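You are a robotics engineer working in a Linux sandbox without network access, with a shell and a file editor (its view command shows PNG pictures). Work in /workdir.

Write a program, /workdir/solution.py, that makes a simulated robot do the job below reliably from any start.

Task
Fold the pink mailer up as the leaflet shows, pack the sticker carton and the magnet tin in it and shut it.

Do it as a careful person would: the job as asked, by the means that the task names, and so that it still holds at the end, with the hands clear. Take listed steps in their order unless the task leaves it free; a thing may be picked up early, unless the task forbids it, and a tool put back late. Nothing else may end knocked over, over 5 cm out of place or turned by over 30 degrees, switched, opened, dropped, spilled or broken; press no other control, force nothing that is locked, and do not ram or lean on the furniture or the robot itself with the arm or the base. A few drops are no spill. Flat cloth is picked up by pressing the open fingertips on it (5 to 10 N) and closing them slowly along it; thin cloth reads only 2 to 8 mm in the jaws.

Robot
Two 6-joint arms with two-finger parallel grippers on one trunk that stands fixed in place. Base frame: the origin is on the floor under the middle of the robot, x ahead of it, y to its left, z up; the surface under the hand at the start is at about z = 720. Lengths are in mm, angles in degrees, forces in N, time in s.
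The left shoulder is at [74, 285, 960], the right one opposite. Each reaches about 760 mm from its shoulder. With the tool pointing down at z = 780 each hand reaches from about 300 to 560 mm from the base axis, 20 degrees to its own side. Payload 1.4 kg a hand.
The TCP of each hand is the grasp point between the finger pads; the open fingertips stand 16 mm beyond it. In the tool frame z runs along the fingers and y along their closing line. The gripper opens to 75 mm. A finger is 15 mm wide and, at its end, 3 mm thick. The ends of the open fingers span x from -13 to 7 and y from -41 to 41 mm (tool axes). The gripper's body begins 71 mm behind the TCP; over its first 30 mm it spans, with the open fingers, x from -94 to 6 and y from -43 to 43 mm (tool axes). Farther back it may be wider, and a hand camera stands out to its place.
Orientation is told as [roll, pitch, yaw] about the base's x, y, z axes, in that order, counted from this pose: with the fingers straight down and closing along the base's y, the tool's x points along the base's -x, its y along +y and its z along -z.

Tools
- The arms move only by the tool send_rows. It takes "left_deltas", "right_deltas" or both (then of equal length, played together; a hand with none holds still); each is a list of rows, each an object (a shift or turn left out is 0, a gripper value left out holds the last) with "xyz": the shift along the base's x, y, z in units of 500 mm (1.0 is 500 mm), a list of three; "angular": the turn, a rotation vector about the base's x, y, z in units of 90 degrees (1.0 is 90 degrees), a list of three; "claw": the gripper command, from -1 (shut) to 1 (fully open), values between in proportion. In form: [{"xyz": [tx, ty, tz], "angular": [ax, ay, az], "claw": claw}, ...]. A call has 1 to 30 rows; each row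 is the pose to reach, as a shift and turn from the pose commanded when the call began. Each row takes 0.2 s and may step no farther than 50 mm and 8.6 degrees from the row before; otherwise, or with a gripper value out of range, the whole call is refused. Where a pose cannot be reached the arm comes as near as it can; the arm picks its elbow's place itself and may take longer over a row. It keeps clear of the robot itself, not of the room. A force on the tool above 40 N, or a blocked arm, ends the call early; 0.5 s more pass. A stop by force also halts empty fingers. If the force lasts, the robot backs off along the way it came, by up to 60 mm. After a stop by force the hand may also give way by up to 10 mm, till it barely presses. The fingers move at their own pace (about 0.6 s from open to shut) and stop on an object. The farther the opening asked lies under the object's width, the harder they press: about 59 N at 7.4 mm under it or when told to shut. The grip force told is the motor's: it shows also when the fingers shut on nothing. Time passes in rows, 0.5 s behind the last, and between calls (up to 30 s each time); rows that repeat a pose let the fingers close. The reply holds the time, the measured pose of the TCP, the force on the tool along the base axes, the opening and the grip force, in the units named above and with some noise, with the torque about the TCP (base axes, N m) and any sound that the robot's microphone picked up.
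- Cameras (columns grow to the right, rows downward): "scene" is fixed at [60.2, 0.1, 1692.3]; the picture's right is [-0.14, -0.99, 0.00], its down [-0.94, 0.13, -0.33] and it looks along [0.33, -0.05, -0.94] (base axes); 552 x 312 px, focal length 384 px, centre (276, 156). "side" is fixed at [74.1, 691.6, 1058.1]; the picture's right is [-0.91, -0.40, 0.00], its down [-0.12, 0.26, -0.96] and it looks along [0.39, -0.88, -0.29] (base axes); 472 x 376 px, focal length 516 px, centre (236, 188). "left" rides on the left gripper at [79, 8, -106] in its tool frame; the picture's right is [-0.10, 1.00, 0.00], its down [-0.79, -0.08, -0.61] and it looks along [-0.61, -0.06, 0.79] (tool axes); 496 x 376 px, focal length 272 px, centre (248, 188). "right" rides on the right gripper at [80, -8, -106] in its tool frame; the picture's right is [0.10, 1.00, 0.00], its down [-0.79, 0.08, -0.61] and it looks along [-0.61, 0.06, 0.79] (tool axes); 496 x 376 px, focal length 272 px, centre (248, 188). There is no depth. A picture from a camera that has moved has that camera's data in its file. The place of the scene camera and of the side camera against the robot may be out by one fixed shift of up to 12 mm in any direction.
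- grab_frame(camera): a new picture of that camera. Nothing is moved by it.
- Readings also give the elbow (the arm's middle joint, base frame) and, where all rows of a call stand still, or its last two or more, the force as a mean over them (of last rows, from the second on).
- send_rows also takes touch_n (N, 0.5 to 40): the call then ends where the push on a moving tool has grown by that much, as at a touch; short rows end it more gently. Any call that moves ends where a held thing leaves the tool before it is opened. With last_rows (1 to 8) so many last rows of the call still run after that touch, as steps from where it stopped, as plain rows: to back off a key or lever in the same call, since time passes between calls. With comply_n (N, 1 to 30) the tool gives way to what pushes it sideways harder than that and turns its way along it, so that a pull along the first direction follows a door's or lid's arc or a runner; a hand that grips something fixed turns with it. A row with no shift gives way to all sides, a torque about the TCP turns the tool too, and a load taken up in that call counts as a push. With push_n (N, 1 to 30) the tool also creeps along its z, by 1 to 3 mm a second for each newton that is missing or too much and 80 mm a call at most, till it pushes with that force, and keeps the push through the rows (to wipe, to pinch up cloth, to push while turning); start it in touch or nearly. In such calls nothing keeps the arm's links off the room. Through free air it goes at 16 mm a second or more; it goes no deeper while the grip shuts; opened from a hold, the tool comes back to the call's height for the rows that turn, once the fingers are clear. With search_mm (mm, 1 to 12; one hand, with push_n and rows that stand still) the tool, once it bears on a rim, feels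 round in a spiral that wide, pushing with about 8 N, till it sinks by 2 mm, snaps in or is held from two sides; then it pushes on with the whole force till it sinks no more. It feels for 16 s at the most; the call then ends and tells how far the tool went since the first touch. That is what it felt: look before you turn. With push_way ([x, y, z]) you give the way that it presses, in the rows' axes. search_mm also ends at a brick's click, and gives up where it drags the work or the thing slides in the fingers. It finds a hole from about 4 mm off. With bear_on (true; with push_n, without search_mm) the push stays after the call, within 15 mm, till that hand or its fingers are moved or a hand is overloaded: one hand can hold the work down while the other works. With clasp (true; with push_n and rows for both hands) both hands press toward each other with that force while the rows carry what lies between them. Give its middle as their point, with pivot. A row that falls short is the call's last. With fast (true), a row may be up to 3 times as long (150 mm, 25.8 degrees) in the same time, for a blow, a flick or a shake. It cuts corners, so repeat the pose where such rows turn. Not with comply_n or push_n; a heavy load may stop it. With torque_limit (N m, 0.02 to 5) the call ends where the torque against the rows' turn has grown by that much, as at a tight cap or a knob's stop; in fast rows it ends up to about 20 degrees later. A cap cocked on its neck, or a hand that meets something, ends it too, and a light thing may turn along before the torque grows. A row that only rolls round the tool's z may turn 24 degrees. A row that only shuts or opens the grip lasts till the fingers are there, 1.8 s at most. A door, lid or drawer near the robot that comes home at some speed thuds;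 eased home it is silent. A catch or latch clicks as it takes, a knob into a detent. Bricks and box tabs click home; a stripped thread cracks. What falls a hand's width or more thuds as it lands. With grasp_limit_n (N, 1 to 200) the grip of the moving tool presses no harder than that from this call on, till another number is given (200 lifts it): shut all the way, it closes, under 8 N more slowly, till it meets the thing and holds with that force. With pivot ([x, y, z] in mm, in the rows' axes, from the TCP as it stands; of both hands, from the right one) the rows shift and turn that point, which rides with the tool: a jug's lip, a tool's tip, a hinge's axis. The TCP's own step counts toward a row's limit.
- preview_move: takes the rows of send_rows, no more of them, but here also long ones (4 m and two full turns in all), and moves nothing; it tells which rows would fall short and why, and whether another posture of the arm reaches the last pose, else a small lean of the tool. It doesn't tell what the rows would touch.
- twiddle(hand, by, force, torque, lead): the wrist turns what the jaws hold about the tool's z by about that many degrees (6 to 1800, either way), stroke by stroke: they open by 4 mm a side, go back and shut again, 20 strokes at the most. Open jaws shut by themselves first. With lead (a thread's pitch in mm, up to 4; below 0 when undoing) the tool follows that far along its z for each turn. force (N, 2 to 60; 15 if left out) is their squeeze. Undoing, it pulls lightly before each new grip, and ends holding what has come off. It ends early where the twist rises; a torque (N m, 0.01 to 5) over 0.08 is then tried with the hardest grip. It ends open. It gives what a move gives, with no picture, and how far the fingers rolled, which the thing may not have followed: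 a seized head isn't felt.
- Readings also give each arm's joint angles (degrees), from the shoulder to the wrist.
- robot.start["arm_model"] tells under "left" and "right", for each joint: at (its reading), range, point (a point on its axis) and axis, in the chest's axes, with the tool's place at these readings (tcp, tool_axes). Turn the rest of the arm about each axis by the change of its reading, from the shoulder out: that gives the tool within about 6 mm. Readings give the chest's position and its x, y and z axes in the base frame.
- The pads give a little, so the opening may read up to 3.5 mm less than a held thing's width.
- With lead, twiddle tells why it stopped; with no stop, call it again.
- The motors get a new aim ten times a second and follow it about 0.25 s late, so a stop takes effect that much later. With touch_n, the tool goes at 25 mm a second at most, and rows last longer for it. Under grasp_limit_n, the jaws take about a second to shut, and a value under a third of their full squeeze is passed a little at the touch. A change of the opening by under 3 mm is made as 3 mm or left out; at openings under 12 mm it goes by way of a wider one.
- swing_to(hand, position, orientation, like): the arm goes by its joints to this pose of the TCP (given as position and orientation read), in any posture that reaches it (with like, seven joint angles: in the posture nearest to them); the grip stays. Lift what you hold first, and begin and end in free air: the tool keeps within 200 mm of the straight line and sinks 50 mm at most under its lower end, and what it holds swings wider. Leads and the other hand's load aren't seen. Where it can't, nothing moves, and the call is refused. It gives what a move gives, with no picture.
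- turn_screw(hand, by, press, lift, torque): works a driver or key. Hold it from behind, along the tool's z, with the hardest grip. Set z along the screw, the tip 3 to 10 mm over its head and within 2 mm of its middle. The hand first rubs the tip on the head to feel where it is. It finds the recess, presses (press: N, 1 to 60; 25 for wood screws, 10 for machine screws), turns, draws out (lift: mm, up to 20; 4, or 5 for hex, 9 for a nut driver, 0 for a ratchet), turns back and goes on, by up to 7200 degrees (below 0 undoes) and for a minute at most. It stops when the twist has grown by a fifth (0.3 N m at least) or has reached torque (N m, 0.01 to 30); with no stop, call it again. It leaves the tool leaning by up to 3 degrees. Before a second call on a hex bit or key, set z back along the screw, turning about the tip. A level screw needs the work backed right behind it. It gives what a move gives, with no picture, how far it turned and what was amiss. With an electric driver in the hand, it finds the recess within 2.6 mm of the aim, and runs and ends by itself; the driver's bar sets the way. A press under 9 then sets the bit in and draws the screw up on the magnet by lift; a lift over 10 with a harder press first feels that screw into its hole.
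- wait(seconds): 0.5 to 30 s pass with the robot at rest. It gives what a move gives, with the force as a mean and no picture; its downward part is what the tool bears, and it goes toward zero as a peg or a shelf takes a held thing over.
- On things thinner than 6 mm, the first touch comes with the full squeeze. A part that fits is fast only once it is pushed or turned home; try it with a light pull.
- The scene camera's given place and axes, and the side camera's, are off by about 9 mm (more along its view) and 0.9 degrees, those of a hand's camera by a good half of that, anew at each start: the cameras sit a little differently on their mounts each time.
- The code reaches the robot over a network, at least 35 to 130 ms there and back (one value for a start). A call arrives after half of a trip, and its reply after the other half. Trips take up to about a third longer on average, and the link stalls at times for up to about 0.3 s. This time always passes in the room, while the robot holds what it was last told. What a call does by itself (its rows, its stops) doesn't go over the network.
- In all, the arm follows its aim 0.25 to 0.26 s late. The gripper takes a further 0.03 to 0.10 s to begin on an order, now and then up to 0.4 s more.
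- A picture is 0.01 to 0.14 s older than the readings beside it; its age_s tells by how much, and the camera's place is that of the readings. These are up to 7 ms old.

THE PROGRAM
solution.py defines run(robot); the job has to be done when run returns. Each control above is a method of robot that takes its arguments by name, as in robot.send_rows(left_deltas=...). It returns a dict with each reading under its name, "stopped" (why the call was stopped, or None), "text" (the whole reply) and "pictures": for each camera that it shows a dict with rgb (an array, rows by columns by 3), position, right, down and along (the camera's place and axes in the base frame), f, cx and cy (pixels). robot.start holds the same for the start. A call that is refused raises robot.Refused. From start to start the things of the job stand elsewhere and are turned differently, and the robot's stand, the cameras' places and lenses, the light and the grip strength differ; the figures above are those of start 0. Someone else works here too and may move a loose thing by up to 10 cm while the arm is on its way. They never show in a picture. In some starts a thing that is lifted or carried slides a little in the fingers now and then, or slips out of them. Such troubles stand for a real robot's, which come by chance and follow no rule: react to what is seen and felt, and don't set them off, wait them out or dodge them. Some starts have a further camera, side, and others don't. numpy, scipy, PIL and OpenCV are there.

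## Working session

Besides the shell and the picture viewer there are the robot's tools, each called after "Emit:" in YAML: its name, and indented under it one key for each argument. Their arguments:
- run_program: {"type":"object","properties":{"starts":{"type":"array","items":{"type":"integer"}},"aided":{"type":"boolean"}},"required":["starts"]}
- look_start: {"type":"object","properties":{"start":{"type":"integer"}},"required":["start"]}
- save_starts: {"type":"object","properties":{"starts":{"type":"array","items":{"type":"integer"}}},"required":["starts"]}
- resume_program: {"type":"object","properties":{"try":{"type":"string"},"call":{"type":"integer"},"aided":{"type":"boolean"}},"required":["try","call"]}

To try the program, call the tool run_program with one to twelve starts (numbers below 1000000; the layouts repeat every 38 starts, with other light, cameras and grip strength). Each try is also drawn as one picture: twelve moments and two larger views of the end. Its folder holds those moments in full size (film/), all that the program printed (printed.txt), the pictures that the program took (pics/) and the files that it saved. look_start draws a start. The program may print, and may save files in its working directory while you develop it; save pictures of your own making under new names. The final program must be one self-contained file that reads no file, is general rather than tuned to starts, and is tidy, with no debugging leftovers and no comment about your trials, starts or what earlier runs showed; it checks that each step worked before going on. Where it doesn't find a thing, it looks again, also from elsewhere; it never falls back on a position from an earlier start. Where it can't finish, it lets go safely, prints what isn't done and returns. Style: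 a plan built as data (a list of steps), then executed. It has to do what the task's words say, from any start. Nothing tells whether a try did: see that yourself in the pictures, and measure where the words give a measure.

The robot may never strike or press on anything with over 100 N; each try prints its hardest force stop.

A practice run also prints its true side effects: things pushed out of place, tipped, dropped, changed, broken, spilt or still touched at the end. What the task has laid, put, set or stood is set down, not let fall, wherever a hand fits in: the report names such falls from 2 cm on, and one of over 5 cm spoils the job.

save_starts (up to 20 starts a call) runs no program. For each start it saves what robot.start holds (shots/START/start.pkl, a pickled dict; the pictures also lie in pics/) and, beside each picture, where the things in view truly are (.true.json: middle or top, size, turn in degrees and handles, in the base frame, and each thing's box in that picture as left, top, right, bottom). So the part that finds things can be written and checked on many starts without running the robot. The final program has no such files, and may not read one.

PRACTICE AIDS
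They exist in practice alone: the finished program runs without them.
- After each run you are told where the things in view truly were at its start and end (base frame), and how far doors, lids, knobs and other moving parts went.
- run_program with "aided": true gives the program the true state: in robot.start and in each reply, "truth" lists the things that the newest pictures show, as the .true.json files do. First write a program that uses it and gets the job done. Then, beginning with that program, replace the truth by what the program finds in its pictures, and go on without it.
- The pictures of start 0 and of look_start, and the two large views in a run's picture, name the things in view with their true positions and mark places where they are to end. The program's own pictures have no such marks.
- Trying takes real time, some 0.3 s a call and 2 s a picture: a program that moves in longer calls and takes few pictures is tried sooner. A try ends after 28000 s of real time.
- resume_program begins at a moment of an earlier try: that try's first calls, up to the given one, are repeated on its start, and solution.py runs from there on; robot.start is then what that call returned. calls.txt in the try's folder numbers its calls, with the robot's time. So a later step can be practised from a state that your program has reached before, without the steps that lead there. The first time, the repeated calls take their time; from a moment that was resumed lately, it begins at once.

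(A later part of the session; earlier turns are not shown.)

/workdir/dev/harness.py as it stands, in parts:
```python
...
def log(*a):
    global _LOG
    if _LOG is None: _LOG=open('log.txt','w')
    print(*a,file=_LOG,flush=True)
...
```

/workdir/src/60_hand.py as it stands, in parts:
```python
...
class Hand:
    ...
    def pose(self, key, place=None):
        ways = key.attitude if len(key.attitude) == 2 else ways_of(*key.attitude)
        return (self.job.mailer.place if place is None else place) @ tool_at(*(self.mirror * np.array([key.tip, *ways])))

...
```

Emit:
run_program:
  starts: [19,1,5,10,14,20,28,33]
  aided: true

```text
start 19: the program ran to its end; ended at 1189 s after 803 calls; force stops 1, the hardest at 46 N; side effects: none; picture: runs/067_start19/film.png
truly, at the start (base frame, mm): pink mailer middle [436.0, -38.0, 721.0], turned -84.0 degrees; sticker carton middle [576.0, 327.0, 728.0], turned -65.0 degrees; pink mailer inside top [440.0, -37.0, 723.0], turned -84.0 degrees; magnet tin middle [585.0, -243.0, 728.0], turned -157.0 degrees; pink mailer left front ear middle [339.0, 67.0, 721.0], turned to -0.0 degrees (shut 90.0, open 0.0); pink mailer left inner wall middle [415.0, 149.0, 721.0], turned to 0.0 degrees (shut 90.0, open 0.0); pink mailer left wall top middle [418.0, 117.0, 721.0], turned to 0.0 degrees (shut 90.0, open 0.0); pink mailer left outer wall middle [422.0, 85.0, 721.0], turned to -0.0 degrees (shut 90.0, open 0.0); pink mailer front wall middle [351.0, -47.0, 721.0], turned to -0.0 degrees (shut 90.0, open 0.0); pink mailer left back ear middle [507.0, 86.0, 721.0], turned to 0.0 degrees (shut 90.0, open 0.0); pink mailer back wall middle [521.0, -28.0, 721.0], turned to -0.0 degrees (shut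 90.0, open 0.0); pink mailer left lid wing middle [594.0, 85.0, 721.0], turned to 0.0 degrees (shut 90.0, open 0.0); pink mailer right front ear middle [365.0, -161.0, 721.0], turned to 0.0 degrees (shut 90.0, open 0.0); pink mailer right outer wall middle [450.0, -160.0, 721.0], turned to -0.0 degrees (shut 90.0, open 0.0); pink mailer right inner wall middle [457.0, -225.0, 721.0], turned to 0.0 degrees (shut 90.0, open 0.0); pink mailer lid middle [605.0, -19.0, 721.0], turned to 0.0 degrees (shut 90.0, open 0.0)
truly, at the end (base frame, mm): pink mailer middle [517.0, -34.0, 778.0], turned -110.0 degrees; sticker carton middle [514.0, -12.0, 761.0], turned -20.0 degrees; pink mailer inside top [515.0, -34.0, 782.0], turned -110.0 degrees; magnet tin middle [492.0, -67.0, 749.0], turned -112.0 degrees; pink mailer right back ear middle [460.0, -109.0, 809.0], turned to 89.5 degrees (shut 90.0, open 0.0); pink mailer right wall top middle [430.0, -98.0, 778.0], turned to 91.9 degrees (shut 90.0, open 0.0); pink mailer right outer wall middle [456.0, -112.0, 778.0], turned to 89.5 degrees (shut 90.0, open 0.0); pink mailer right lid wing middle [412.0, -82.0, 779.0], turned to 91.3 degrees (shut 90.0, open 0.0); pink mailer right inner wall middle [459.0, -105.0, 778.0], turned to 87.4 degrees (shut 90.0, open 0.0); pink mailer right front ear middle [459.0, -109.0, 747.0], turned to 89.5 degrees (shut 90.0, open 0.0); pink mailer left lid wing middle [469.0, 70.0, 779.0], turned to 92.3 degrees (shut 90.0, open 0.0); pink mailer left wall top middle [493.0, 71.0, 778.0], turned to 86.5 degrees (shut 90.0, open 0.0); pink mailer left back ear middle [522.0, 60.0, 809.0], turned to 89.5 degrees (shut 90.0, open 0.0); pink mailer back wall middle [489.0, -24.0, 834.0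], turned to 90.9 degrees (shut 90.0, open 0.0); pink mailer left outer wall middle [521.0, 64.0, 778.0], turned to 89.5 degrees (shut 90.0, open 0.0); pink mailer tuck flap middle [372.0, 19.0, 738.0], turned to -6.9 degrees (shut 90.0, open 0.0)
truly, parts that move: pink mailer left front ear turns from 90 (shut) to 0 (open) degrees: -0 at the start, -78.9 to 170.1 on the way, 89.5 at the end; pink mailer left inner wall turns from 90 (shut) to 0 (open) degrees: 0 at the start, 0 to 108.3 on the way, 92.8 at the end; pink mailer left wall top turns from 90 (shut) to 0 (open) degrees: 0 at the start, 0 to 98.8 on the way, 86.5 at the end; pink mailer left outer wall turns from 90 (shut) to 0 (open) degrees: -0 at the start, -0.2 to 90.4 on the way, 89.5 at the end; pink mailer front wall turns from 90 (shut) to 0 (open) degrees: -0 at the start, -0 to 161.5 on the way, 90.4 at the end; pink mailer left back ear turns from 90 (shut) to 0 (open) degrees: 0 at the start, -75.9 to 158.8 on the way, 89.5 at the end; pink mailer back wall turns from 90 (shut) to 0 (open) degrees: -0 at the start, -0 to 160.5 on the way, 90.9 at the end; pink mailer left lid wing turns from 90 (shut) to 0 (open) degrees: 0 at the start, -0.3 to 171.4 on the way, 92.3 at the end
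5@253 fold the right ears in: ok x2 
14@668 shut the lid: ok x2 Trying to shut the lid: the mailer does not follow the hand
end 14 (454,1,179) err(-63,35,-71) front=88 back=101[91] lid=89[46] tuck=80[-7] lo=90 lt=90 li=90 lfe=90 lbe=90 lw=92 ro=90 rt=90 ri=90 rfe=90 rbe=90 rw=95 real 1422s

start 1: the program ran to its end; ended at 996 s after 691 calls; force stops 0; side effects: none; picture: runs/067_start1/film.png
truly, at the start (base frame, mm): pink mailer middle [293.0, -98.0, 721.0], turned -81.0 degrees; sticker carton middle [384.0, 206.0, 728.0], turned -19.0 degrees; pink mailer inside top [297.0, -97.0, 723.0], turned -81.0 degrees; magnet tin middle [385.0, -393.0, 728.0], turned 109.0 degrees; pink mailer left wall top middle [268.0, 56.0, 721.0], turned to 0.0 degrees (shut 90.0, open 0.0); pink mailer left outer wall middle [273.0, 23.0, 721.0], turned to -0.0 degrees (shut 90.0, open 0.0); pink mailer left inner wall middle [263.0, 88.0, 721.0], turned to 0.0 degrees (shut 90.0, open 0.0); pink mailer left back ear middle [358.0, 29.0, 721.0], turned to 0.0 degrees (shut 90.0, open 0.0); pink mailer left front ear middle [191.0, 2.0, 721.0], turned to -0.0 degrees (shut 90.0, open 0.0); pink mailer left lid wing middle [446.0, 32.0, 721.0], turned to 0.0 degrees (shut 90.0, open 0.0); pink mailer back wall middle [378.0, -84.0, 721.0], turned to -0.0 degrees (shut 90.0, open 0.0); pink mailer front wall middle [209.0, -112.0, 721.0], turned to 0.0 degrees (shut 90.0, open 0.0); pink mailer right wall top middle [318.0, -252.0, 721.0], turned to 0.0 degrees (shut 90.0, open 0.0); pink mailer right inner wall middle [323.0, -284.0, 721.0], turned to 0.0 degrees (shut 90.0, open 0.0); pink mailer right outer wall middle [313.0, -219.0, 721.0],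 turned to -0.0 degrees (shut 90.0, open 0.0); pink mailer right front ear middle [228.0, -225.0, 721.0], turned to -0.0 degrees (shut 90.0, open 0.0)
truly, at the end (base frame, mm): pink mailer middle [412.0, -7.0, 721.0], turned -115.0 degrees; sticker carton middle [433.0, 9.0, 731.0], turned -25.0 degrees; pink mailer inside top [416.0, -9.0, 723.0], turned -115.0 degrees; magnet tin middle [404.0, -37.0, 731.0], turned 174.0 degrees; pink mailer right wall top middle [375.0, -89.0, 780.0], turned to 93.5 degrees (shut 90.0, open 0.0); pink mailer right outer wall middle [374.0, -92.0, 751.0], turned to 89.5 degrees (shut 90.0, open 0.0); pink mailer right back ear middle [403.0, -102.0, 749.0], turned to 89.5 degrees (shut 90.0, open 0.0); pink mailer right inner wall middle [377.0, -86.0, 751.0], turned to 85.8 degrees (shut 90.0, open 0.0); pink mailer right lid wing middle [379.0, -82.0, 756.0], turned to 90.7 degrees (shut 90.0, open 0.0); pink mailer right front ear middle [346.0, -76.0, 750.0], turned to 89.5 degrees (shut 90.0, open 0.0); pink mailer left front ear middle [421.0, 88.0, 750.0], turned to 89.5 degrees (shut 90.0, open 0.0); pink mailer left wall top middle [450.0, 75.0, 781.0], turned to 90.0 degrees (shut 90.0, open 0.0); pink mailer left outer wall middle [451.0, 78.0, 751.0], turned to 89.5 degrees (shut 90.0, open 0.0); pink mailer left inner wall middle [448.0, 71.0, 752.0], turned to 89.3 degrees (shut 90.0, open 0.0); pink mailer left lid wing middle [447.0, 66.0, 757.0], turned to 92.4 degrees (shut 90.0, open 0.0); pink mailer left back ear middle [478.0, 62.0, 749.0], turned to 89.5 degrees (shut 90.0, open 0.0)
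truly, parts that move: pink mailer left wall top turns from 90 (shut) to 0 (open) degrees: 0 at the start, -0.1 to 99 on the way, 90 at the end; pink mailer left outer wall turns from 90 (shut) to 0 (open) degrees: -0 at the start, -0 to 90.4 on the way, 89.5 at the end; pink mailer left inner wall turns from 90 (shut) to 0 (open) degrees: 0 at the start, 0 to 107.9 on the way, 89.3 at the end; pink mailer left back ear turns from 90 (shut) to 0 (open) degrees: 0 at the start, -77.7 to 159.8 on the way, 89.5 at the end; pink mailer left front ear turns from 90 (shut) to 0 (open) degrees: -0 at the start, -78.9 to 168 on the way, 89.5 at the end; pink mailer left lid wing turns from 90 (shut) to 0 (open) degrees: 0 at the start, -0.4 to 172 on the way, 92.4 at the end; pink mailer back wall turns from 90 (shut) to 0 (open) degrees: -0 at the start, -0 to 161 on the way, 91 at the end; pink mailer front wall turns from 90 (shut) to 0 (open) degrees: 0 at the start, 0 to 161.6 on the way, 89.4 at the end
end 14 (412,-10,-115) err(0,-3,0) front=89 back=91 lid=89 tuck=84 lo=90 lt=90 li=90 lfe=90 lbe=90 lw=94 ro=90 rt=90 ri=90[86] rfe=90 rbe=90 rw=90 real 1281s

start 5: the program ran to its end; ended at 1001 s after 695 calls; force stops 0; side effects: none; picture: runs/067_start5/film.png
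truly, at the start (base frame, mm): pink mailer middle [362.0, -28.0, 721.0], turned -56.0 degrees; sticker carton middle [366.0, 275.0, 728.0], turned 169.0 degrees; pink mailer inside top [365.0, -26.0, 723.0], turned -56.0 degrees; magnet tin middle [394.0, -364.0, 728.0], turned -164.0 degrees; pink mailer left outer wall middle [294.0, 74.0, 721.0], turned to -0.0 degrees (shut 90.0, open 0.0); pink mailer left wall top middle [276.0, 101.0, 721.0], turned to 0.0 degrees (shut 90.0, open 0.0); pink mailer left front ear middle [228.0, 20.0, 721.0], turned to -0.0 degrees (shut 90.0, open 0.0); pink mailer left inner wall middle [258.0, 128.0, 721.0], turned to 0.0 degrees (shut 90.0, open 0.0); pink mailer left back ear middle [369.0, 114.0, 721.0], turned to 0.0 degrees (shut 90.0, open 0.0); pink mailer right front ear middle [355.0, -171.0, 721.0], turned to -0.0 degrees (shut 90.0, open 0.0); pink mailer front wall middle [291.0, -76.0, 721.0], turned to 0.0 degrees (shut 90.0, open 0.0); pink mailer right outer wall middle [430.0, -131.0, 721.0], turned to -0.0 degrees (shut 90.0, open 0.0); pink mailer back wall middle [434.0, 19.0, 721.0], turned to -0.0 degrees (shut 90.0, open 0.0); pink mailer right wall top middle [448.0, -158.0, 721.0], turned to 0.0 degrees (shut 90.0, open 0.0); pink mailer right inner wall middle [466.0, -185.0, 721.0], turned to 0.0 degrees (shut 90.0, open 0.0); pink mailer left lid wing middle [447.0, 153.0, 721.0], turned to 0.0 degrees (shut 90.0, open 0.0)
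truly, at the end (base frame, mm): pink mailer middle [411.0, -14.0, 721.0], turned -114.0 degrees; sticker carton middle [431.0, 2.0, 731.0], turned 155.0 degrees; pink mailer inside top [415.0, -15.0, 723.0], turned -114.0 degrees; magnet tin middle [401.0, -44.0, 731.0], turned -99.0 degrees; pink mailer right wall top middle [374.0, -96.0, 780.0], turned to 93.5 degrees (shut 90.0, open 0.0); pink mailer right outer wall middle [372.0, -99.0, 751.0], turned to 89.5 degrees (shut 90.0, open 0.0); pink mailer right back ear middle [402.0, -108.0, 749.0], turned to 89.5 degrees (shut 90.0, open 0.0); pink mailer right inner wall middle [375.0, -92.0, 751.0], turned to 85.8 degrees (shut 90.0, open 0.0); pink mailer right lid wing middle [378.0, -88.0, 756.0], turned to 91.1 degrees (shut 90.0, open 0.0); pink mailer right front ear middle [345.0, -82.0, 750.0], turned to 89.5 degrees (shut 90.0, open 0.0); pink mailer left front ear middle [419.0, 82.0, 750.0], turned to 89.5 degrees (shut 90.0, open 0.0); pink mailer left wall top middle [448.0, 69.0, 780.0], turned to 93.5 degrees (shut 90.0, open 0.0); pink mailer left outer wall middle [449.0, 72.0, 751.0], turned to 89.5 degrees (shut 90.0, open 0.0); pink mailer left inner wall middle [447.0, 65.0, 751.0], turned to 85.8 degrees (shut 90.0, open 0.0); pink mailer left lid wing middle [445.0, 61.0, 757.0], turned to 90.9 degrees (shut 90.0, open 0.0); pink mailer lid middle [411.0, -14.0, 778.0], turned to 91.3 degrees (shut 90.0, open 0.0)
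truly, parts that move: pink mailer left outer wall turns from 90 (shut) to 0 (open) degrees: -0 at the start, -0 to 90.4 on the way, 89.5 at the end; pink mailer left wall top turns from 90 (shut) to 0 (open) degrees: 0 at the start, -0.5 to 98.5 on the way, 93.5 at the end; pink mailer left front ear turns from 90 (shut) to 0 (open) degrees: -0 at the start, -77.7 to 167.6 on the way, 89.5 at the end; pink mailer left inner wall turns from 90 (shut) to 0 (open) degrees: 0 at the start, 0 to 110.5 on the way, 85.8 at the end; pink mailer left back ear turns from 90 (shut) to 0 (open) degrees: 0 at the start, -78.4 to 158.3 on the way, 89.5 at the end; pink mailer right front ear turns from 90 (shut) to 0 (open) degrees: -0 at the start, -77.7 to 171.7 on the way, 89.5 at the end; pink mailer front wall turns from 90 (shut) to 0 (open) degrees: 0 at the start, 0 to 161 on the way, 89.3 at the end; pink mailer right outer wall turns from 90 (shut) to 0 (open) degrees: -0 at the start, -0 to 90.4 on the way, 89.5 at the end
12@535 pack the carton: ok x2 
end 14 (410,-11,-114) err(-1,3,-0) front=89 back=90 lid=84[91] tuck=85 lo=90 lt=90 li=90[86] lfe=90 lbe=90 lw=92 ro=90 rt=90 ri=90[86] rfe=90 rbe=90 rw=91 real 1285s

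start 10: the program ran to its end; ended at 906 s after 623 calls; force stops 1, the hardest at 40 N; side effects: none; picture: runs/067_start10/film.png
truly, at the start (base frame, mm): pink mailer middle [448.0, -149.0, 721.0], turned -99.0 degrees; sticker carton middle [526.0, 188.0, 728.0], turned -135.0 degrees; pink mailer inside top [452.0, -150.0, 723.0], turned -99.0 degrees; magnet tin middle [517.0, -401.0, 728.0], turned 94.0 degrees; pink mailer right inner wall middle [419.0, -335.0, 721.0], turned to 0.0 degrees (shut 90.0, open 0.0); pink mailer right front ear middle [346.0, -249.0, 721.0], turned to -0.0 degrees (shut 90.0, open 0.0); pink mailer right wall top middle [424.0, -303.0, 721.0], turned to 0.0 degrees (shut 90.0, open 0.0); pink mailer right outer wall middle [429.0, -271.0, 721.0], turned to -0.0 degrees (shut 90.0, open 0.0)
truly, at the end (base frame, mm): pink mailer middle [409.0, 5.0, 721.0], turned -93.0 degrees; sticker carton middle [446.0, 387.0, 728.0], turned -180.0 degrees; pink mailer inside top [413.0, 5.0, 723.0], turned -93.0 degrees; magnet tin middle [517.0, -401.0, 728.0], turned 94.0 degrees; pink mailer right wall top middle [404.0, -85.0, 781.0], turned to 87.2 degrees (shut 90.0, open 0.0); pink mailer left wall top middle [414.0, 95.0, 780.0], turned to 93.6 degrees (shut 90.0, open 0.0); pink mailer right front ear middle [372.0, -83.0, 750.0], turned to 89.5 degrees (shut 90.0, open 0.0); pink mailer right lid wing middle [497.0, -104.0, 823.0], turned to -1.1 degrees (shut 90.0, open 0.0); pink mailer left front ear middle [382.0, 97.0, 750.0], turned to 89.5 degrees (shut 90.0, open 0.0); pink mailer right outer wall middle [404.0, -89.0, 751.0], turned to 89.5 degrees (shut 90.0, open 0.0); pink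 mailer right inner wall middle [404.0, -81.0, 752.0], turned to 92.1 degrees (shut 90.0, open 0.0); pink mailer left outer wall middle [414.0, 98.0, 751.0], turned to 89.5 degrees (shut 90.0, open 0.0); pink mailer left inner wall middle [414.0, 91.0, 751.0], turned to 85.7 degrees (shut 90.0, open 0.0); pink mailer right back ear middle [436.0, -87.0, 750.0], turned to 89.5 degrees (shut 90.0, open 0.0); pink mailer left lid wing middle [508.0, 103.0, 823.0], turned to -0.8 degrees (shut 90.0, open 0.0); pink mailer left back ear middle [446.0, 93.0, 750.0], turned to 89.5 degrees (shut 90.0, open 0.0)
truly, parts that move: pink mailer right inner wall turns from 90 (shut) to 0 (open) degrees: 0 at the start, 0 to 111.4 on the way, 92.1 at the end; pink mailer right front ear turns from 90 (shut) to 0 (open) degrees: -0 at the start, -71 to 168 on the way, 89.5 at the end; pink mailer right wall top turns from 90 (shut) to 0 (open) degrees: 0 at the start, 0 to 88.5 on the way, 87.2 at the end; pink mailer right outer wall turns from 90 (shut) to 0 (open) degrees: -0 at the start, -0 to 90.4 on the way, 89.5 at the end; pink mailer left inner wall turns from 90 (shut) to 0 (open) degrees: 0 at the start, 0 to 103.9 on the way, 85.7 at the end; pink mailer right back ear turns from 90 (shut) to 0 (open) degrees: 0 at the start, -78.9 to 165 on the way, 89.5 at the end; pink mailer front wall turns from 90 (shut) to 0 (open) degrees: 0 at the start, 0 to 159.2 on the way, 89.6 at the end; pink mailer back wall turns from 90 (shut) to 0 (open) degrees: -0 at the start, -0 to 161.3 on the way, 89.5 at the end
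8@375 fold and lock the left side: FAILED x4 
end 8 (409,1,-93) err(-0,-4,-0) front=89 back=90 lid=-40 tuck=14 lo=89 lt=26[94] li=33[86] lfe=92 lbe=90 ro=90 rt=90 ri=90 rfe=90 rbe=90 real 1127s

start 14: the program ran to its end; ended at 1158 s after 791 calls; force stops 0; side effects: none; picture: runs/067_start14/film.png
truly, at the start (base frame, mm): pink mailer middle [455.0, -87.0, 721.0], turned -104.0 degrees; sticker carton middle [520.0, 342.0, 728.0], turned -38.0 degrees; pink mailer inside top [459.0, -88.0, 723.0], turned -104.0 degrees; magnet tin middle [567.0, -306.0, 728.0], turned 75.0 degrees; pink mailer left front ear middle [400.0, 45.0, 721.0], turned to -0.0 degrees (shut 90.0, open 0.0); pink mailer left inner wall middle [499.0, 96.0, 721.0], turned to 0.0 degrees (shut 90.0, open 0.0); pink mailer left wall top middle [492.0, 65.0, 721.0], turned to 0.0 degrees (shut 90.0, open 0.0); pink mailer left outer wall middle [484.0, 33.0, 721.0], turned to -0.0 degrees (shut 90.0, open 0.0); pink mailer front wall middle [372.0, -66.0, 721.0], turned to 0.0 degrees (shut 90.0, open 0.0); pink mailer left back ear middle [564.0, 5.0, 721.0], turned to 0.0 degrees (shut 90.0, open 0.0); pink mailer back wall middle [539.0, -107.0, 721.0], turned to -0.0 degrees (shut 90.0, open 0.0); pink mailer left lid wing middle [646.0, -26.0, 721.0], turned to 0.0 degrees (shut 90.0, open 0.0); pink mailer right front ear middle [346.0, -178.0, 721.0], turned to -0.0 degrees (shut 90.0, open 0.0); pink mailer right inner wall middle [411.0, -269.0, 721.0], turned to 0.0 degrees (shut 90.0, open 0.0); pink mailer right outer wall middle [426.0, -206.0, 721.0], turned to -0.0 degrees (shut 90.0, open 0.0); pink mailer right wall top middle [418.0, -238.0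, 721.0], turned to 0.0 degrees (shut 90.0, open 0.0)
truly, at the end (base frame, mm): pink mailer middle [409.0, -4.0, 721.0], turned -115.0 degrees; sticker carton middle [432.0, 8.0, 731.0], turned -25.0 degrees; pink mailer inside top [413.0, -6.0, 723.0], turned -115.0 degrees; magnet tin middle [398.0, -40.0, 731.0], turned 142.0 degrees; pink mailer right wall top middle [371.0, -86.0, 781.0], turned to 89.2 degrees (shut 90.0, open 0.0); pink mailer right outer wall middle [369.0, -89.0, 751.0], turned to 89.5 degrees (shut 90.0, open 0.0); pink mailer right back ear middle [399.0, -99.0, 749.0], turned to 89.5 degrees (shut 90.0, open 0.0); pink mailer right inner wall middle [372.0, -82.0, 752.0], turned to 90.1 degrees (shut 90.0, open 0.0); pink mailer right lid wing middle [375.0, -78.0, 756.0], turned to 90.4 degrees (shut 90.0, open 0.0); pink mailer right front ear middle [342.0, -72.0, 750.0], turned to 89.5 degrees (shut 90.0, open 0.0); pink mailer left front ear middle [419.0, 91.0, 750.0], turned to 89.5 degrees (shut 90.0, open 0.0); pink mailer left wall top middle [448.0, 77.0, 781.0], turned to 90.4 degrees (shut 90.0, open 0.0); pink mailer left outer wall middle [450.0, 80.0, 751.0], turned to 89.5 degrees (shut 90.0, open 0.0); pink mailer left inner wall middle [446.0, 74.0, 751.0], turned to 88.9 degrees (shut 90.0, open 0.0); pink mailer left lid wing middle [445.0, 69.0, 757.0], turned to 90.8 degrees (shut 90.0, open 0.0); pink mailer front wall middle [358.0, 20.0, 751.0], turned to 89.3 degrees (shut 90.0, open 0.0)
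truly, parts that move: pink mailer left front ear turns from 90 (shut) to 0 (open) degrees: -0 at the start, -76 to 171.1 on the way, 89.5 at the end; pink mailer left inner wall turns from 90 (shut) to 0 (open) degrees: 0 at the start, 0 to 108.5 on the way, 88.9 at the end; pink mailer left wall top turns from 90 (shut) to 0 (open) degrees: 0 at the start, 0 to 98.7 on the way, 90.4 at the end; pink mailer left outer wall turns from 90 (shut) to 0 (open) degrees: -0 at the start, -0 to 90.4 on the way, 89.5 at the end; pink mailer front wall turns from 90 (shut) to 0 (open) degrees: 0 at the start, 0 to 160.5 on the way, 89.3 at the end; pink mailer left back ear turns from 90 (shut) to 0 (open) degrees: 0 at the start, -51.5 to 155.9 on the way, 89.5 at the end; pink mailer back wall turns from 90 (shut) to 0 (open) degrees: -0 at the start, -1.5 to 153.5 on the way, 91 at the end; pink mailer left lid wing turns from 90 (shut) to 0 (open) degrees: 0 at the start, -0.2 to 171.8 on the way, 90.8 at the end
5@269 fold the right ears in: ok x2 
10@542 fold the tuck flap: ok x2 
end 14 (407,-8,-116) err(-2,-4,-1) front=90 back=92 lid=88 tuck=79[88] lo=90 lt=90 li=90 lfe=90 lbe=90 lw=90 ro=90 rt=90 ri=90 rfe=90 rbe=90 rw=89 real 1481s

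start 20: the program ran to its end; ended at 1357 s after 966 calls; force stops 3, the hardest at 58 N; side effects: none; picture: runs/067_start20/film.png
truly, at the start (base frame, mm): pink mailer middle [278.0, -112.0, 721.0], turned -94.0 degrees; sticker carton middle [436.0, 207.0, 728.0], turned -170.0 degrees; pink mailer inside top [282.0, -112.0, 723.0], turned -94.0 degrees; magnet tin middle [373.0, -422.0, 728.0], turned 6.0 degrees; pink mailer right back ear middle [353.0, -232.0, 721.0], turned to 0.0 degrees (shut 90.0, open 0.0); pink mailer right wall top middle [266.0, -267.0, 721.0], turned to 0.0 degrees (shut 90.0, open 0.0); pink mailer right outer wall middle [268.0, -234.0, 721.0], turned to -0.0 degrees (shut 90.0, open 0.0); pink mailer right inner wall middle [263.0, -299.0, 721.0], turned to 0.0 degrees (shut 90.0, open 0.0); pink mailer right lid wing middle [441.0, -228.0, 721.0], turned to 0.0 degrees (shut 90.0, open 0.0); pink mailer left wall top middle [290.0, 44.0, 721.0], turned to 0.0 degrees (shut 90.0, open 0.0); pink mailer back wall middle [364.0, -118.0, 721.0], turned to -0.0 degrees (shut 90.0, open 0.0); pink mailer left outer wall middle [287.0, 11.0, 721.0], turned to -0.0 degrees (shut 90.0, open 0.0); pink mailer left inner wall middle [292.0, 76.0, 721.0], turned to 0.0 degrees (shut 90.0, open 0.0); pink mailer right front ear middle [185.0, -220.0, 721.0], turned to -0.0 degrees (shut 90.0, open 0.0); pink mailer left front ear middle [202.0, 9.0, 721.0], turned to -0.0 degrees (shut 90.0, open 0.0); pink mailer lid middle [448.0, -124.0, 721.0], turned to -0.0 degrees (shut 90.0, open 0.0)
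truly, at the end (base frame, mm): pink mailer middle [422.0, -1.0, 721.0], turned -113.0 degrees; sticker carton middle [434.0, 17.0, 731.0], turned 178.0 degrees; pink mailer inside top [425.0, -3.0, 723.0], turned -113.0 degrees; magnet tin middle [428.0, -56.0, 731.0], turned 51.0 degrees; pink mailer right wall top middle [386.0, -84.0, 781.0], turned to 88.1 degrees (shut 90.0, open 0.0); pink mailer right outer wall middle [384.0, -87.0, 751.0], turned to 89.5 degrees (shut 90.0, open 0.0); pink mailer right back ear middle [414.0, -96.0, 749.0], turned to 89.5 degrees (shut 90.0, open 0.0); pink mailer right inner wall middle [387.0, -80.0, 752.0], turned to 91.2 degrees (shut 90.0, open 0.0); pink mailer right lid wing middle [389.0, -77.0, 756.0], turned to 89.0 degrees (shut 90.0, open 0.0); pink mailer right front ear middle [356.0, -71.0, 750.0], turned to 89.5 degrees (shut 90.0, open 0.0); pink mailer left front ear middle [428.0, 94.0, 750.0], turned to 89.5 degrees (shut 90.0, open 0.0); pink mailer left wall top middle [457.0, 82.0, 781.0], turned to 77.8 degrees (shut 90.0, open 0.0); pink mailer left outer wall middle [459.0, 85.0, 751.0], turned to 89.7 degrees (shut 90.0, open 0.0); pink mailer left inner wall middle [456.0, 78.0, 753.0], turned to 101.3 degrees (shut 90.0, open 0.0); pink mailer left lid wing middle [455.0, 74.0, 757.0], turned to 90.4 degrees (shut 90.0, open 0.0); pink mailer front wall middle [369.0, 22.0, 751.0], turned to 89.5 degrees (shut 90.0, open 0.0)
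truly, parts that move: pink mailer right back ear turns from 90 (shut) to 0 (open) degrees: 0 at the start, -39.4 to 163.4 on the way, 89.5 at the end; pink mailer right wall top turns from 90 (shut) to 0 (open) degrees: 0 at the start, -0.1 to 89.8 on the way, 88.1 at the end; pink mailer right outer wall turns from 90 (shut) to 0 (open) degrees: -0 at the start, -0 to 90.4 on the way, 89.5 at the end; pink mailer right inner wall turns from 90 (shut) to 0 (open) degrees: 0 at the start, 0 to 110 on the way, 91.2 at the end; pink mailer right lid wing turns from 90 (shut) to 0 (open) degrees: 0 at the start, -1 to 172 on the way, 89 at the end; pink mailer left wall top turns from 90 (shut) to 0 (open) degrees: 0 at the start, 0 to 98.7 on the way, 77.8 at the end; pink mailer back wall turns from 90 (shut) to 0 (open) degrees: -0 at the start, -0 to 150.2 on the way, 90.9 at the end; pink mailer left outer wall turns from 90 (shut) to 0 (open) degrees: -0 at the start, -0 to 90.4 on the way, 89.7 at the end
solution.py:355: RuntimeWarning: invalid value encountered in sqrt
  2 * self.spread * np.sqrt(np.diag(np.linalg.pinv(result.jac.T @ result.jac)))))
14@705 shut the lid: ok x4 Trying to shut the lid: the mailer does not follow the hand; Trying to shut the lid: the mailer does not follow the hand
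end 14 (419,-7,-114) err(-3,-6,-1) front=89 back=91 lid=91 tuck=88 lo=90 lt=90[78] li=90[101] lfe=90 lbe=90 lw=92 ro=90 rt=90 ri=90 rfe=90 rbe=90 rw=91 real 1661s

start 28: the program ran to its end; ended at 787 s after 553 calls; force stops 0; side effects: none; picture: runs/067_start28/film.png
truly, at the start (base frame, mm): pink mailer middle [469.0, -82.0, 721.0], turned 17.0 degrees; sticker carton middle [552.0, 241.0, 728.0], turned 44.0 degrees; pink mailer inside top [468.0, -78.0, 723.0], turned 17.0 degrees; magnet tin middle [490.0, -306.0, 728.0], turned 112.0 degrees; pink mailer tuck flap middle [397.0, 158.0, 721.0], turned to 0.0 degrees (shut 90.0, open 0.0); pink mailer left front ear middle [384.0, -196.0, 721.0], turned to -0.0 degrees (shut 90.0, open 0.0); pink mailer left inner wall middle [289.0, -136.0, 721.0], turned to -0.0 degrees (shut 90.0, open 0.0)
truly, at the end (base frame, mm): pink mailer middle [422.0, -5.0, 721.0], turned -99.0 degrees; sticker carton middle [443.0, 382.0, 728.0], turned -1.0 degrees; pink mailer inside top [426.0, -6.0, 723.0], turned -99.0 degrees; magnet tin middle [440.0, -384.0, 728.0], turned 118.0 degrees; pink mailer right inner wall middle [400.0, -145.0, 755.0], turned to 33.3 degrees (shut 90.0, open 0.0); pink mailer right wall top middle [399.0, -156.0, 725.0], turned to 81.9 degrees (shut 90.0, open 0.0); pink mailer left inner wall middle [451.0, 181.0, 722.0], turned to 0.0 degrees (shut 90.0, open 0.0); pink mailer right lid wing middle [502.0, -123.0, 821.0], turned to -1.5 degrees (shut 90.0, open 0.0); pink mailer left wall top middle [446.0, 149.0, 722.0], turned to 0.1 degrees (shut 90.0, open 0.0); pink mailer right outer wall middle [403.0, -127.0, 722.0], turned to 0.1 degrees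 (shut 90.0, open 0.0); pink mailer right front ear middle [378.0, -92.0, 749.0], turned to 84.9 degrees (shut 90.0, open 0.0); pink mailer left front ear middle [406.0, 90.0, 749.0], turned to 85.8 degrees (shut 90.0, open 0.0); pink mailer right back ear middle [440.0, -101.0, 751.0], turned to 84.7 degrees (shut 90.0, open 0.0); pink mailer left outer wall middle [441.0, 116.0, 722.0], turned to 0.0 degrees (shut 90.0, open 0.0); pink mailer left back ear middle [469.0, 82.0, 751.0], turned to 81.6 degrees (shut 90.0, open 0.0); pink mailer left lid wing middle [534.0, 82.0, 821.0], turned to -1.5 degrees (shut 90.0, open 0.0)
truly, parts that move: pink mailer tuck flap turns from 90 (shut) to 0 (open) degrees: 0 at the start, 0 to 39.3 on the way, 13.1 at the end; pink mailer left front ear turns from 90 (shut) to 0 (open) degrees: -0 at the start, -78.4 to 168.9 on the way, 85.8 at the end; pink mailer left inner wall turns from 90 (shut) to 0 (open) degrees: -0 at the start, -0 to -0 on the way, 0 at the end; pink mailer lid turns from 90 (shut) to 0 (open) degrees: -0 at the start, -72.2 to 14.4 on the way, -40.3 at the end; pink mailer left lid wing turns from 90 (shut) to 0 (open) degrees: 0 at the start, -1.9 to 0.1 on the way, -1.5 at the end; pink mailer right lid wing turns from 90 (shut) to 0 (open) degrees: 0 at the start, -1.5 to 0 on the way, -1.5 at the end; pink mailer left wall top turns from 90 (shut) to 0 (open) degrees: -0 at the start, -0 to 0.1 on the way, 0.1 at the end; pink mailer left outer wall turns from 90 (shut) to 0 (open) degrees: -0 at the start, -0 to 0.7 on the way, 0 at the end
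2@49 put the tin out of the way: ok x2 Trying to put the tin out of the way: the tin is not firmly in the fingers
7@298 fold and lock the right side: FAILED x4 
end 7 (421,-5,-98) err(-1,-0,1) front=92 back=87 lid=-40 tuck=16 lfe=86 lbe=81 rt=75[82] ri=45[33] rfe=85 rbe=85 real 1124s

start 33: the program ran to its end; ended at 1049 s after 697 calls; force stops 1, the hardest at 40 N; side effects: none; picture: runs/067_start33/film.png
truly, at the start (base frame, mm): pink mailer middle [371.0, -144.0, 721.0], turned 143.0 degrees; sticker carton middle [489.0, 291.0, 728.0], turned -17.0 degrees; pink mailer inside top [369.0, -147.0, 723.0], turned 143.0 degrees; magnet tin middle [488.0, -378.0, 728.0], turned -145.0 degrees; pink mailer right front ear middle [330.0, -8.0, 721.0], turned to -0.0 degrees (shut 90.0, open 0.0); pink mailer right inner wall middle [220.0, -32.0, 721.0], turned to -0.0 degrees (shut 90.0, open 0.0); pink mailer right wall top middle [246.0, -51.0, 721.0], turned to -0.0 degrees (shut 90.0, open 0.0); pink mailer right outer wall middle [273.0, -71.0, 721.0], turned to -0.0 degrees (shut 90.0, open 0.0); pink mailer tuck flap middle [221.0, -346.0, 721.0], turned to -0.0 degrees (shut 90.0, open 0.0); pink mailer front wall middle [423.0, -75.0, 721.0], turned to 0.0 degrees (shut 90.0, open 0.0); pink mailer right back ear middle [229.0, -143.0, 721.0], turned to 0.0 degrees (shut 90.0, open 0.0); pink mailer left lid wing middle [352.0, -343.0, 721.0], turned to 0.0 degrees (shut 90.0, open 0.0); pink mailer lid middle [270.0, -281.0, 721.0], turned to -0.0 degrees (shut 90.0, open 0.0); pink mailer back wall middle [320.0, -213.0, 721.0], turned to -0.0 degrees (shut 90.0, open 0.0); pink mailer right lid wing middle [186.0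, -220.0, 721.0], turned to -0.0 degrees (shut 90.0, open 0.0); pink mailer left front ear middle [514.0, -145.0, 721.0], turned to -0.0 degrees (shut 90.0, open 0.0)
truly, at the end (base frame, mm): pink mailer middle [409.0, -8.0, 721.0], turned -116.0 degrees; sticker carton middle [429.0, 5.0, 731.0], turned -26.0 degrees; pink mailer inside top [413.0, -10.0, 723.0], turned -116.0 degrees; magnet tin middle [397.0, -43.0, 731.0], turned -80.0 degrees; pink mailer right wall top middle [370.0, -90.0, 780.0], turned to 90.9 degrees (shut 90.0, open 0.0); pink mailer right outer wall middle [369.0, -93.0, 751.0], turned to 89.5 degrees (shut 90.0, open 0.0); pink mailer right back ear middle [398.0, -103.0, 749.0], turned to 89.5 degrees (shut 90.0, open 0.0); pink mailer right inner wall middle [372.0, -86.0, 751.0], turned to 88.4 degrees (shut 90.0, open 0.0); pink mailer right lid wing middle [375.0, -82.0, 756.0], turned to 91.2 degrees (shut 90.0, open 0.0); pink mailer right front ear middle [342.0, -76.0, 750.0], turned to 89.5 degrees (shut 90.0, open 0.0); pink mailer left front ear middle [419.0, 87.0, 750.0], turned to 89.5 degrees (shut 90.0, open 0.0); pink mailer left wall top middle [448.0, 73.0, 781.0], turned to 90.3 degrees (shut 90.0, open 0.0); pink mailer left outer wall middle [449.0, 76.0, 751.0], turned to 89.5 degrees (shut 90.0, open 0.0); pink mailer left inner wall middle [446.0, 70.0, 751.0], turned to 89.0 degrees (shut 90.0, open 0.0); pink mailer left lid wing middle [445.0, 64.0, 757.0], turned to 93.0 degrees (shut 90.0, open 0.0); pink mailer front wall middle [358.0, 16.0, 751.0], turned to 89.5 degrees (shut 90.0, open 0.0)
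truly, parts that move: pink mailer right front ear turns from 90 (shut) to 0 (open) degrees: -0 at the start, -76.5 to 168.5 on the way, 89.5 at the end; pink mailer right inner wall turns from 90 (shut) to 0 (open) degrees: -0 at the start, -0 to 111.3 on the way, 88.4 at the end; pink mailer right wall top turns from 90 (shut) to 0 (open) degrees: -0 at the start, -0 to 93.2 on the way, 90.9 at the end; pink mailer right outer wall turns from 90 (shut) to 0 (open) degrees: -0 at the start, -0 to 90.4 on the way, 89.5 at the end; pink mailer tuck flap turns from 90 (shut) to 0 (open) degrees: -0 at the start, -0 to 127.5 on the way, 88 at the end; pink mailer front wall turns from 90 (shut) to 0 (open) degrees: 0 at the start, 0 to 160.7 on the way, 89.5 at the end; pink mailer right back ear turns from 90 (shut) to 0 (open) degrees: 0 at the start, -78.3 to 165.4 on the way, 89.5 at the end; pink mailer left lid wing turns from 90 (shut) to 0 (open) degrees: 0 at the start, -0.5 to 170.4 on the way, 93 at the end
5@206 fold the right ears in: ok x2 
solution.py:355: RuntimeWarning: invalid value encountered in sqrt
  2 * self.spread * np.sqrt(np.diag(np.linalg.pinv(result.jac.T @ result.jac)))))
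13@581 pack the tin: ok x2 Trying to pack the tin: the tin is not firmly in the fingers
end 14 (409,-10,-116) err(-0,-2,0) front=89 back=90 lid=84[92] tuck=75[88] lo=90 lt=90 li=90 lfe=90 lbe=90 lw=94 ro=90 rt=90 ri=90 rfe=90 rbe=90 rw=91 real 1291s
```

```bash
cd /workdir; cp -r src src_ctx10a
cat > dev/lg.sh <<'EOF'
#!/bin/bash
# lg.sh run_start 'from regex' 'to regex' [width]
awk "/$2/{f=1} f{print} f&&/$3/{if(n++||\"$2\"!~/$3/)exit}" /workdir/runs/$1/log.txt | grep -v "let_go\|^== check" | sed -E 's/ (front|back|lo|lt|li|lfe|lbe|ro|rt|ri|rfe|rbe)=90( |$)/ /g; s/ (front|back|lo|lt|li|lfe|lbe|ro|rt|ri|rfe|rbe)=90( |$)/ /g; s/ (front|back|lo|lt|li|lfe|lbe|ro|rt|ri|rfe|rbe)=90( |$)/ /g; s/^ +//; s/; the commanded pose.*//; s/\(the readings are.*//; s/ share//; s/-0([,)])/0\1/g; s/ \| *$//' | cut -c1-${4:-130}
EOF
chmod +x dev/lg.sh; dev/lg.sh 067_start19 '#### shut the lid try 1' '#### shut the lid try 2'; echo; dev/lg.sh 067_start1 '#### shut the lid try 1' 'STEP 14' | grep -v "take_front\|withdraw\|grip\|reach l"
```

```text
#### shut the lid try 1
670 reach l(-40,-54,42.5) w36 F(0,0,-2)
672 grip l(-41,-58,36.7) w2.6 g57 F(0,0,0)
673 take_front l(-43,-47,40.8) w2.6 g57 F(0,0,0) | x=407 y=-13 yaw=-116 tilt=2 Cy=2 Tx=395 Ty=-44
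674 settle l(-39,-55,40.6) w2.6 g58 F(0,0,-1) | Cx=428
677 withdraw l(-40,-55,37.9) w2.6 g57 F(0,0,0)
678 grip l(-40,-55,38.1) w36 F(0,0,0) | tilt=0
679 withdraw l(-52,-54,92.6) w36 F(0,0,1)
[684] LOOK 0.68 n 563 1s (409,-12,-116) err(2,1,0) lid=-30 tuck=60 lw=92 rw=92
686 reach l(-90,6,77.1) w0 F(1,0,-1)
690 set_down l(-94,2,52.9) w0 F(0,0,-21)
[693] LOOK 0.77 n 337 0s (412,-17,-116) err(5,-4,0) front=92 lid=-30 tuck=60 lw=93 rw=91
695 reach r(-1,87,138.5) w75 F(0,0,-1)
697 shut_lid r(-2,44,153.8) w75 F(0,0,1) | lid=-17
698 shut_lid r(-1,8,158.2) w75 F(0,-1,0) | lid=2
699 shut_lid r(0,-28,152.6) w75 F(0,-1,-1) | lid=24
700 shut_lid r(-1,-53,134.8) w75 F(-1,-2,-3) | lid=44
701 shut_lid r(0,-48,118.3) w50 F(0,0,-1) | lid=50 tuck=62
702 shut_lid r(0,-45,107.1) w36 F(0,1,-1) | lid=56 tuck=84
703 follow r(0,-29,109.3) w36 F(-1,2,-3) | x=421 y=-20 Cx=441 Cy=-4 Tx=408 Ty=-50
704 settle r(0,-28,105.1) w36 F(-1,2,-2) | x=424 Cx=444 Tx=411
705 follow r(-1,-23,101.3) w36 F(-1,2,-2) | lid=59 x=430 y=-23 Cx=450 Cy=-7 Tx=417 Ty=-53
706 follow r(-3,-27,90.4) w36 F(0,1,-2) | lid=65 x=433 Cx=453 Tx=420
707 settle r(-2,-27,87.0) w36 F(1,0,-1) | lid=68 rt=92 tuck=81 y=-25 Cy=-9 Ty=-55
709 follow r(1,-31,80.7) w36 F(1,0,-1) | lid=71 tuck=79 Ty=-57
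710 settle r(1,-30,78.3) w36 F(0,1,-2) | lid=72
711 settle r(1,-32,75.7) w36 F(0,1,-2) | tuck=76
712 shut_lid r(4,-53,84.7) w62 F(0,-1,-1) | lid=75 tuck=64 x=427 y=-23 Cx=447 Tx=413 Ty=-55
713 withdraw l(-155,-23,50.1) w0 F(-1,0,0)
714 shut_lid r(4,-55,79.7) w61 F(0,-1,-3) | lid=78
715 shut_lid r(3,-56,71.4) w61 F(-1,-1,-3) | lid=83
716 shut_lid r(4,-55,66.9) w61 F(-2,0,-6) | lid=86 tuck=54
717 shut_lid r(5,-55,64.0) w61 F(-1,-1,-13) | tuck=46
718 shut_lid r(10,-56,59.5) w61 F(-1,-1,-22) | lid=87 tuck=36
719 withdraw r(42,-59,139.8) w61 F(0,0,1) | lid=53 tuck=50 x=424 Cx=445 Tx=411
[724] LOOK 0.76 n 517 1s (425,-24,-116) err(1,0,1) front=87 back=92 lid=52 tuck=50 lw=92 rw=91
#### shut the lid try 2

#### shut the lid try 1
[641] LOOK 0.65 n 501 2s (414,-10,-115) err(2,-2,0) lid=-34 tuck=56 lw=91 ri=90[86] rw=91
647 set_down l(-92,2,53.6) w0 F(-1,-1,-20)
[650] LOOK 0.69 n 272 1s (413,-11,-114) err(1,-4,1) lid=-34 tuck=55 lw=94 ri=90[86] rw=90
652 reach r(0,92,131.8) w75 F(0,0,-1)
655 shut_lid r(0,49,149.1) w75 F(1,0,2) | lid=-17 tuck=62
656 shut_lid r(1,10,155.7) w75 F(1,-1,1) | lid=4
657 shut_lid r(0,-26,150.4) w75 F(0,-2,0) | lid=26
658 shut_lid r(0,-53,133.4) w75 F(-1,-2,-2) | lid=48
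659 shut_lid r(0,-51,117.6) w51 F(0,0,-1) | lid=55
660 shut_lid r(1,-42,107.5) w36 F(0,1,-1) | lid=58 tuck=81
661 follow r(2,-34,105.1) w36 F(-1,2,-2) | tuck=96
662 settle r(1,-31,104.0) w36 F(-1,2,-2) | tuck=102
664 follow r(2,-26,102.1) w36 F(-2,4,-3) | tuck=112
665 settle r(0,-26,98.0) w36 F(-1,3,-2) | lid=60
666 settle r(0,-25,98.9) w36 F(-1,3,-2) | tuck=114
667 follow r(-1,-28,91.6) w36 F(-1,4,-2) | lid=63 tuck=117
670 follow r(-1,-31,76.8) w36 F(-1,3,-2) | lid=73
671 shut_lid r(2,-50,84.2) w62 F(0,-1,-1) | lid=74 tuck=101
673 shut_lid r(1,-52,80.6) w62 F(0,-1,-3) | lid=77
674 shut_lid r(2,-53,72.6) w62 F(-1,-1,-3) | lid=83 tuck=96
675 shut_lid r(2,-53,64.8) w61 F(-1,-1,-5) | lid=89 tuck=90
676 shut_lid r(5,-53,59.5) w61 F(0,-1,-10) | lid=91 tuck=88
677 shut_lid r(7,-55,57.1) w61 F(1,-1,-19)
[683] LOOK 0.73 n 573 0s (412,-10,-115) err(0,-3,0) front=89 back=91 lid=89 tuck=84 lw=94 ri=90[86] rw=90
STEP 14 @628 shut the lid: ok x1 (412,-10,-115) err(0,-3,0) front=89 back=91 lid=89 tuck=84 lw=94 ri=90[86] rw=90 
```

```bash
cd /workdir; dev/lg.sh 067_start20 '#### shut the lid try 1' '#### shut the lid try 2' 110 | grep -v "take_front\|grip\|reach r\|settle"; dev/lg.sh 067_start20 '#### shut the lid try 4' 'STEP 14' 110| grep -v "take_front\|grip\|reach r\|settle" | tail -22; for s in 1 5 14 33; do dev/lg.sh 067_start$s '#### shut the lid try 1' 'STEP 14' 70 | grep "LOOK\|reach l(-[89]\|set_down\|withdraw l(-1\|follow" | sed -n '1,4p;6p;$!{/withdraw/p}'; done
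```

```text
#### shut the lid try 1
707 reach l(-38,-56,42.4) w36 F(0,0,-2)
714 withdraw l(-39,-54,39.6) w2.6 g60 F(0,0,0)
716 withdraw l(-53,-54,95.0) w36 F(0,0,1)
[721] LOOK 0.62 n 489 1s (414,-10,-116) err(2,-6,0) lid=-30 tuck=65 lw=90 rw=91
723 reach l(-91,5,77.7) w0 F(2,0,-1)
726 set_down l(-93,1,51.9) w0 F(0,0,-21)
[729] LOOK 0.60 n 250 1s (413,-9,-115) err(1,-5,1) front=91 lid=-30 tuck=65 lw=90 rw=90
733 shut_lid r(-2,45,152.1) w75 F(1,-1,1) | lid=-14
734 shut_lid r(-1,7,155.5) w75 F(1,-1,1) | lid=5
735 shut_lid r(0,-26,150.6) w75 F(0,-2,0) | lid=26
736 shut_lid r(-1,-53,131.8) w75 F(0,-2,-2) | lid=49
737 shut_lid r(-1,-49,118.7) w50 F(0,0,-1) | lid=54
738 shut_lid r(0,-43,108.5) w36 F(0,1,-2) | lid=57 tuck=81
739 follow r(1,-35,106.7) w36 F(-1,3,-3) | tuck=94
742 follow r(1,-26,103.0) w36 F(-1,4,-3) | tuck=112
744 follow r(-1,-29,90.0) w36 F(-1,4,-2) | lid=64 tuck=116
745 follow r(-1,-32,77.1) w36 F(-1,4,-2) | lid=72
746 shut_lid r(4,-52,84.0) w62 F(0,-1,-1) | lid=75 tuck=101
747 withdraw l(-135,-5,95.2) w0 F(-2,-1,3) | lid=79 tuck=99 x=429 y=50 tilt=12 Cx=446 Cy=57 Cz=754 Tx=416 Ty=1
748 shut_lid r(-1,-54,82.6) w62 F(0,-1,-3)
749 shut_lid r(-3,-55,76.7) w62 F(-1,0,-5) | lid=86 tuck=94
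750 shut_lid r(-3,-54,69.8) w62 F(-1,0,-6) | lid=92 tuck=88
751 shut_lid r(-2,-53,68.2) w62 F(-1,-1,-13)
752 shut_lid r(1,-54,64.7) w62 F(0,-1,-22)
753 withdraw r(38,-56,143.8) w62 F(1,0,2) | x=424 y=52 Cx=441 Cy=59 Tx=412 Tz=746
754 go l(-100,-64,195.6) w0 F(1,0,1) | rw=89 lt=88 li=91 x=353 y=87 yaw=-110 tilt=45 Cx=367 Cy=75 Cz=819 Tx=36
755 go r(140,5,189.0) w62 F(0,0,1) | x=355 Cx=369 Tx=368
[758] LOOK 0.24 n 123 1s (379,81,-116) err(24,-7,-6) back=82[91] lid=35[91] tuck=100[88] lw=90 rw=90
#### shut the lid try 2
925 set_down l(-94,2,52.7) w0 F(0,0,-21)
[928] LOOK 0.71 n 271 0s (419,-4,-114) err(-3,-3,0) front=89 back=91 lid=84[92] tuck=86 lt=90[78] li=90[101] l
932 shut_lid r(7,-79,82.6) w75 F(0,0,1)
933 shut_lid r(7,-77,93.5) w75 F(0,0,2)
934 shut_lid r(6,-73,108.1) w75 F(0,0,2)
935 shut_lid r(6,-66,119.3) w75 F(1,0,2)
936 shut_lid r(6,-55,110.6) w50 F(0,0,1)
937 shut_lid r(7,-41,102.1) w36 F(0,0,0)
938 follow r(1,-30,106.5) w36 F(0,0,1)
939 follow r(-3,-24,105.2) w36 F(0,1,-1)
941 follow r(1,-28,87.1) w36 F(0,0,0)
943 follow r(0,-32,79.0) w36 F(0,1,0)
945 shut_lid r(8,-59,80.7) w62 F(0,0,-1)
946 withdraw l(-137,-9,101.2) w0 F(-2,0,1)
947 shut_lid r(11,-61,74.1) w62 F(0,0,-1)
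948 shut_lid r(11,-63,64.4) w62 F(0,0,-1)
949 shut_lid r(12,-61,61.5) w62 F(-2,0,-5)
950 shut_lid r(14,-61,60.2) w62 F(-1,0,-13)
951 shut_lid r(16,-62,57.8) w62 F(-1,-1,-22)
952 withdraw r(51,-62,137.2) w62 F(1,0,2)
[957] LOOK 0.78 n 615 0s (419,-7,-114) err(-3,-6,-1) front=89 back=91 lid=91 tuck=88 lt=90[78] li=90[101] lw=9
STEP 14 @705 shut the lid: ok x4 (419,-7,-114) err(-3,-6,-1) front=89 back=91 lid=91 tuck=88 lt=90[78] li=90[1
[641] LOOK 0.65 n 501 2s (414,-10,-115) err(2,-2,0) lid=-34 tuck=56 lw
643 reach l(-89,5,77.2) w0 F(0,0,-1)
647 set_down l(-92,2,53.6) w0 F(-1,-1,-20)
[650] LOOK 0.69 n 272 1s (413,-11,-114) err(1,-4,1) lid=-34 tuck=55 lw
664 follow r(2,-26,102.1) w36 F(-2,4,-3) | tuck=112
672 withdraw l(-138,-7,101.8) w0 F(-1,0,1)
[649] LOOK 0.68 n 556 1s (415,-10,-115) err(2,3,0) lid=-33 tuck=55 li=
651 reach l(-89,3,75.9) w0 F(0,0,0)
653 set_down l(-91,1,56.8) w0 F(0,0,-22)
[656] LOOK 0.73 n 355 0s (417,-14,-114) err(4,-1,1) front=91 lid=-32 t
668 follow r(0,-28,99.8) w37 F(-1,4,-3) | lid=58 tuck=116
676 withdraw l(-138,-12,102.1) w0 F(-2,0,2)
[748] LOOK 0.63 n 566 1s (411,-8,-115) err(1,-4,0) front=89 back=89 li
750 reach l(-91,5,76.8) w0 F(1,0,-1)
752 set_down l(-93,1,53.0) w0 F(0,0,-21)
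[755] LOOK 0.73 n 345 0s (411,-9,-115) err(1,-5,0) front=91 back=91 li
767 follow r(1,-24,102.4) w36 F(-1,5,-3) | tuck=115
773 withdraw l(-139,-10,101.5) w0 F(-1,0,1)
[652] LOOK 0.70 n 572 1s (412,-12,-115) err(3,-4,1) lid=-31 tuck=63 lw
654 reach l(-90,3,77.7) w0 F(1,0,0)
656 set_down l(-95,1,54.2) w0 F(0,0,-21)
[659] LOOK 0.74 n 350 0s (410,-12,-115) err(1,-4,1) front=92 lid=-32 t
672 follow r(1,-29,98.6) w36 F(-2,4,-3) | tuck=108 lid=59
678 withdraw l(-136,-7,102.4) w0 F(-2,0,1)
```

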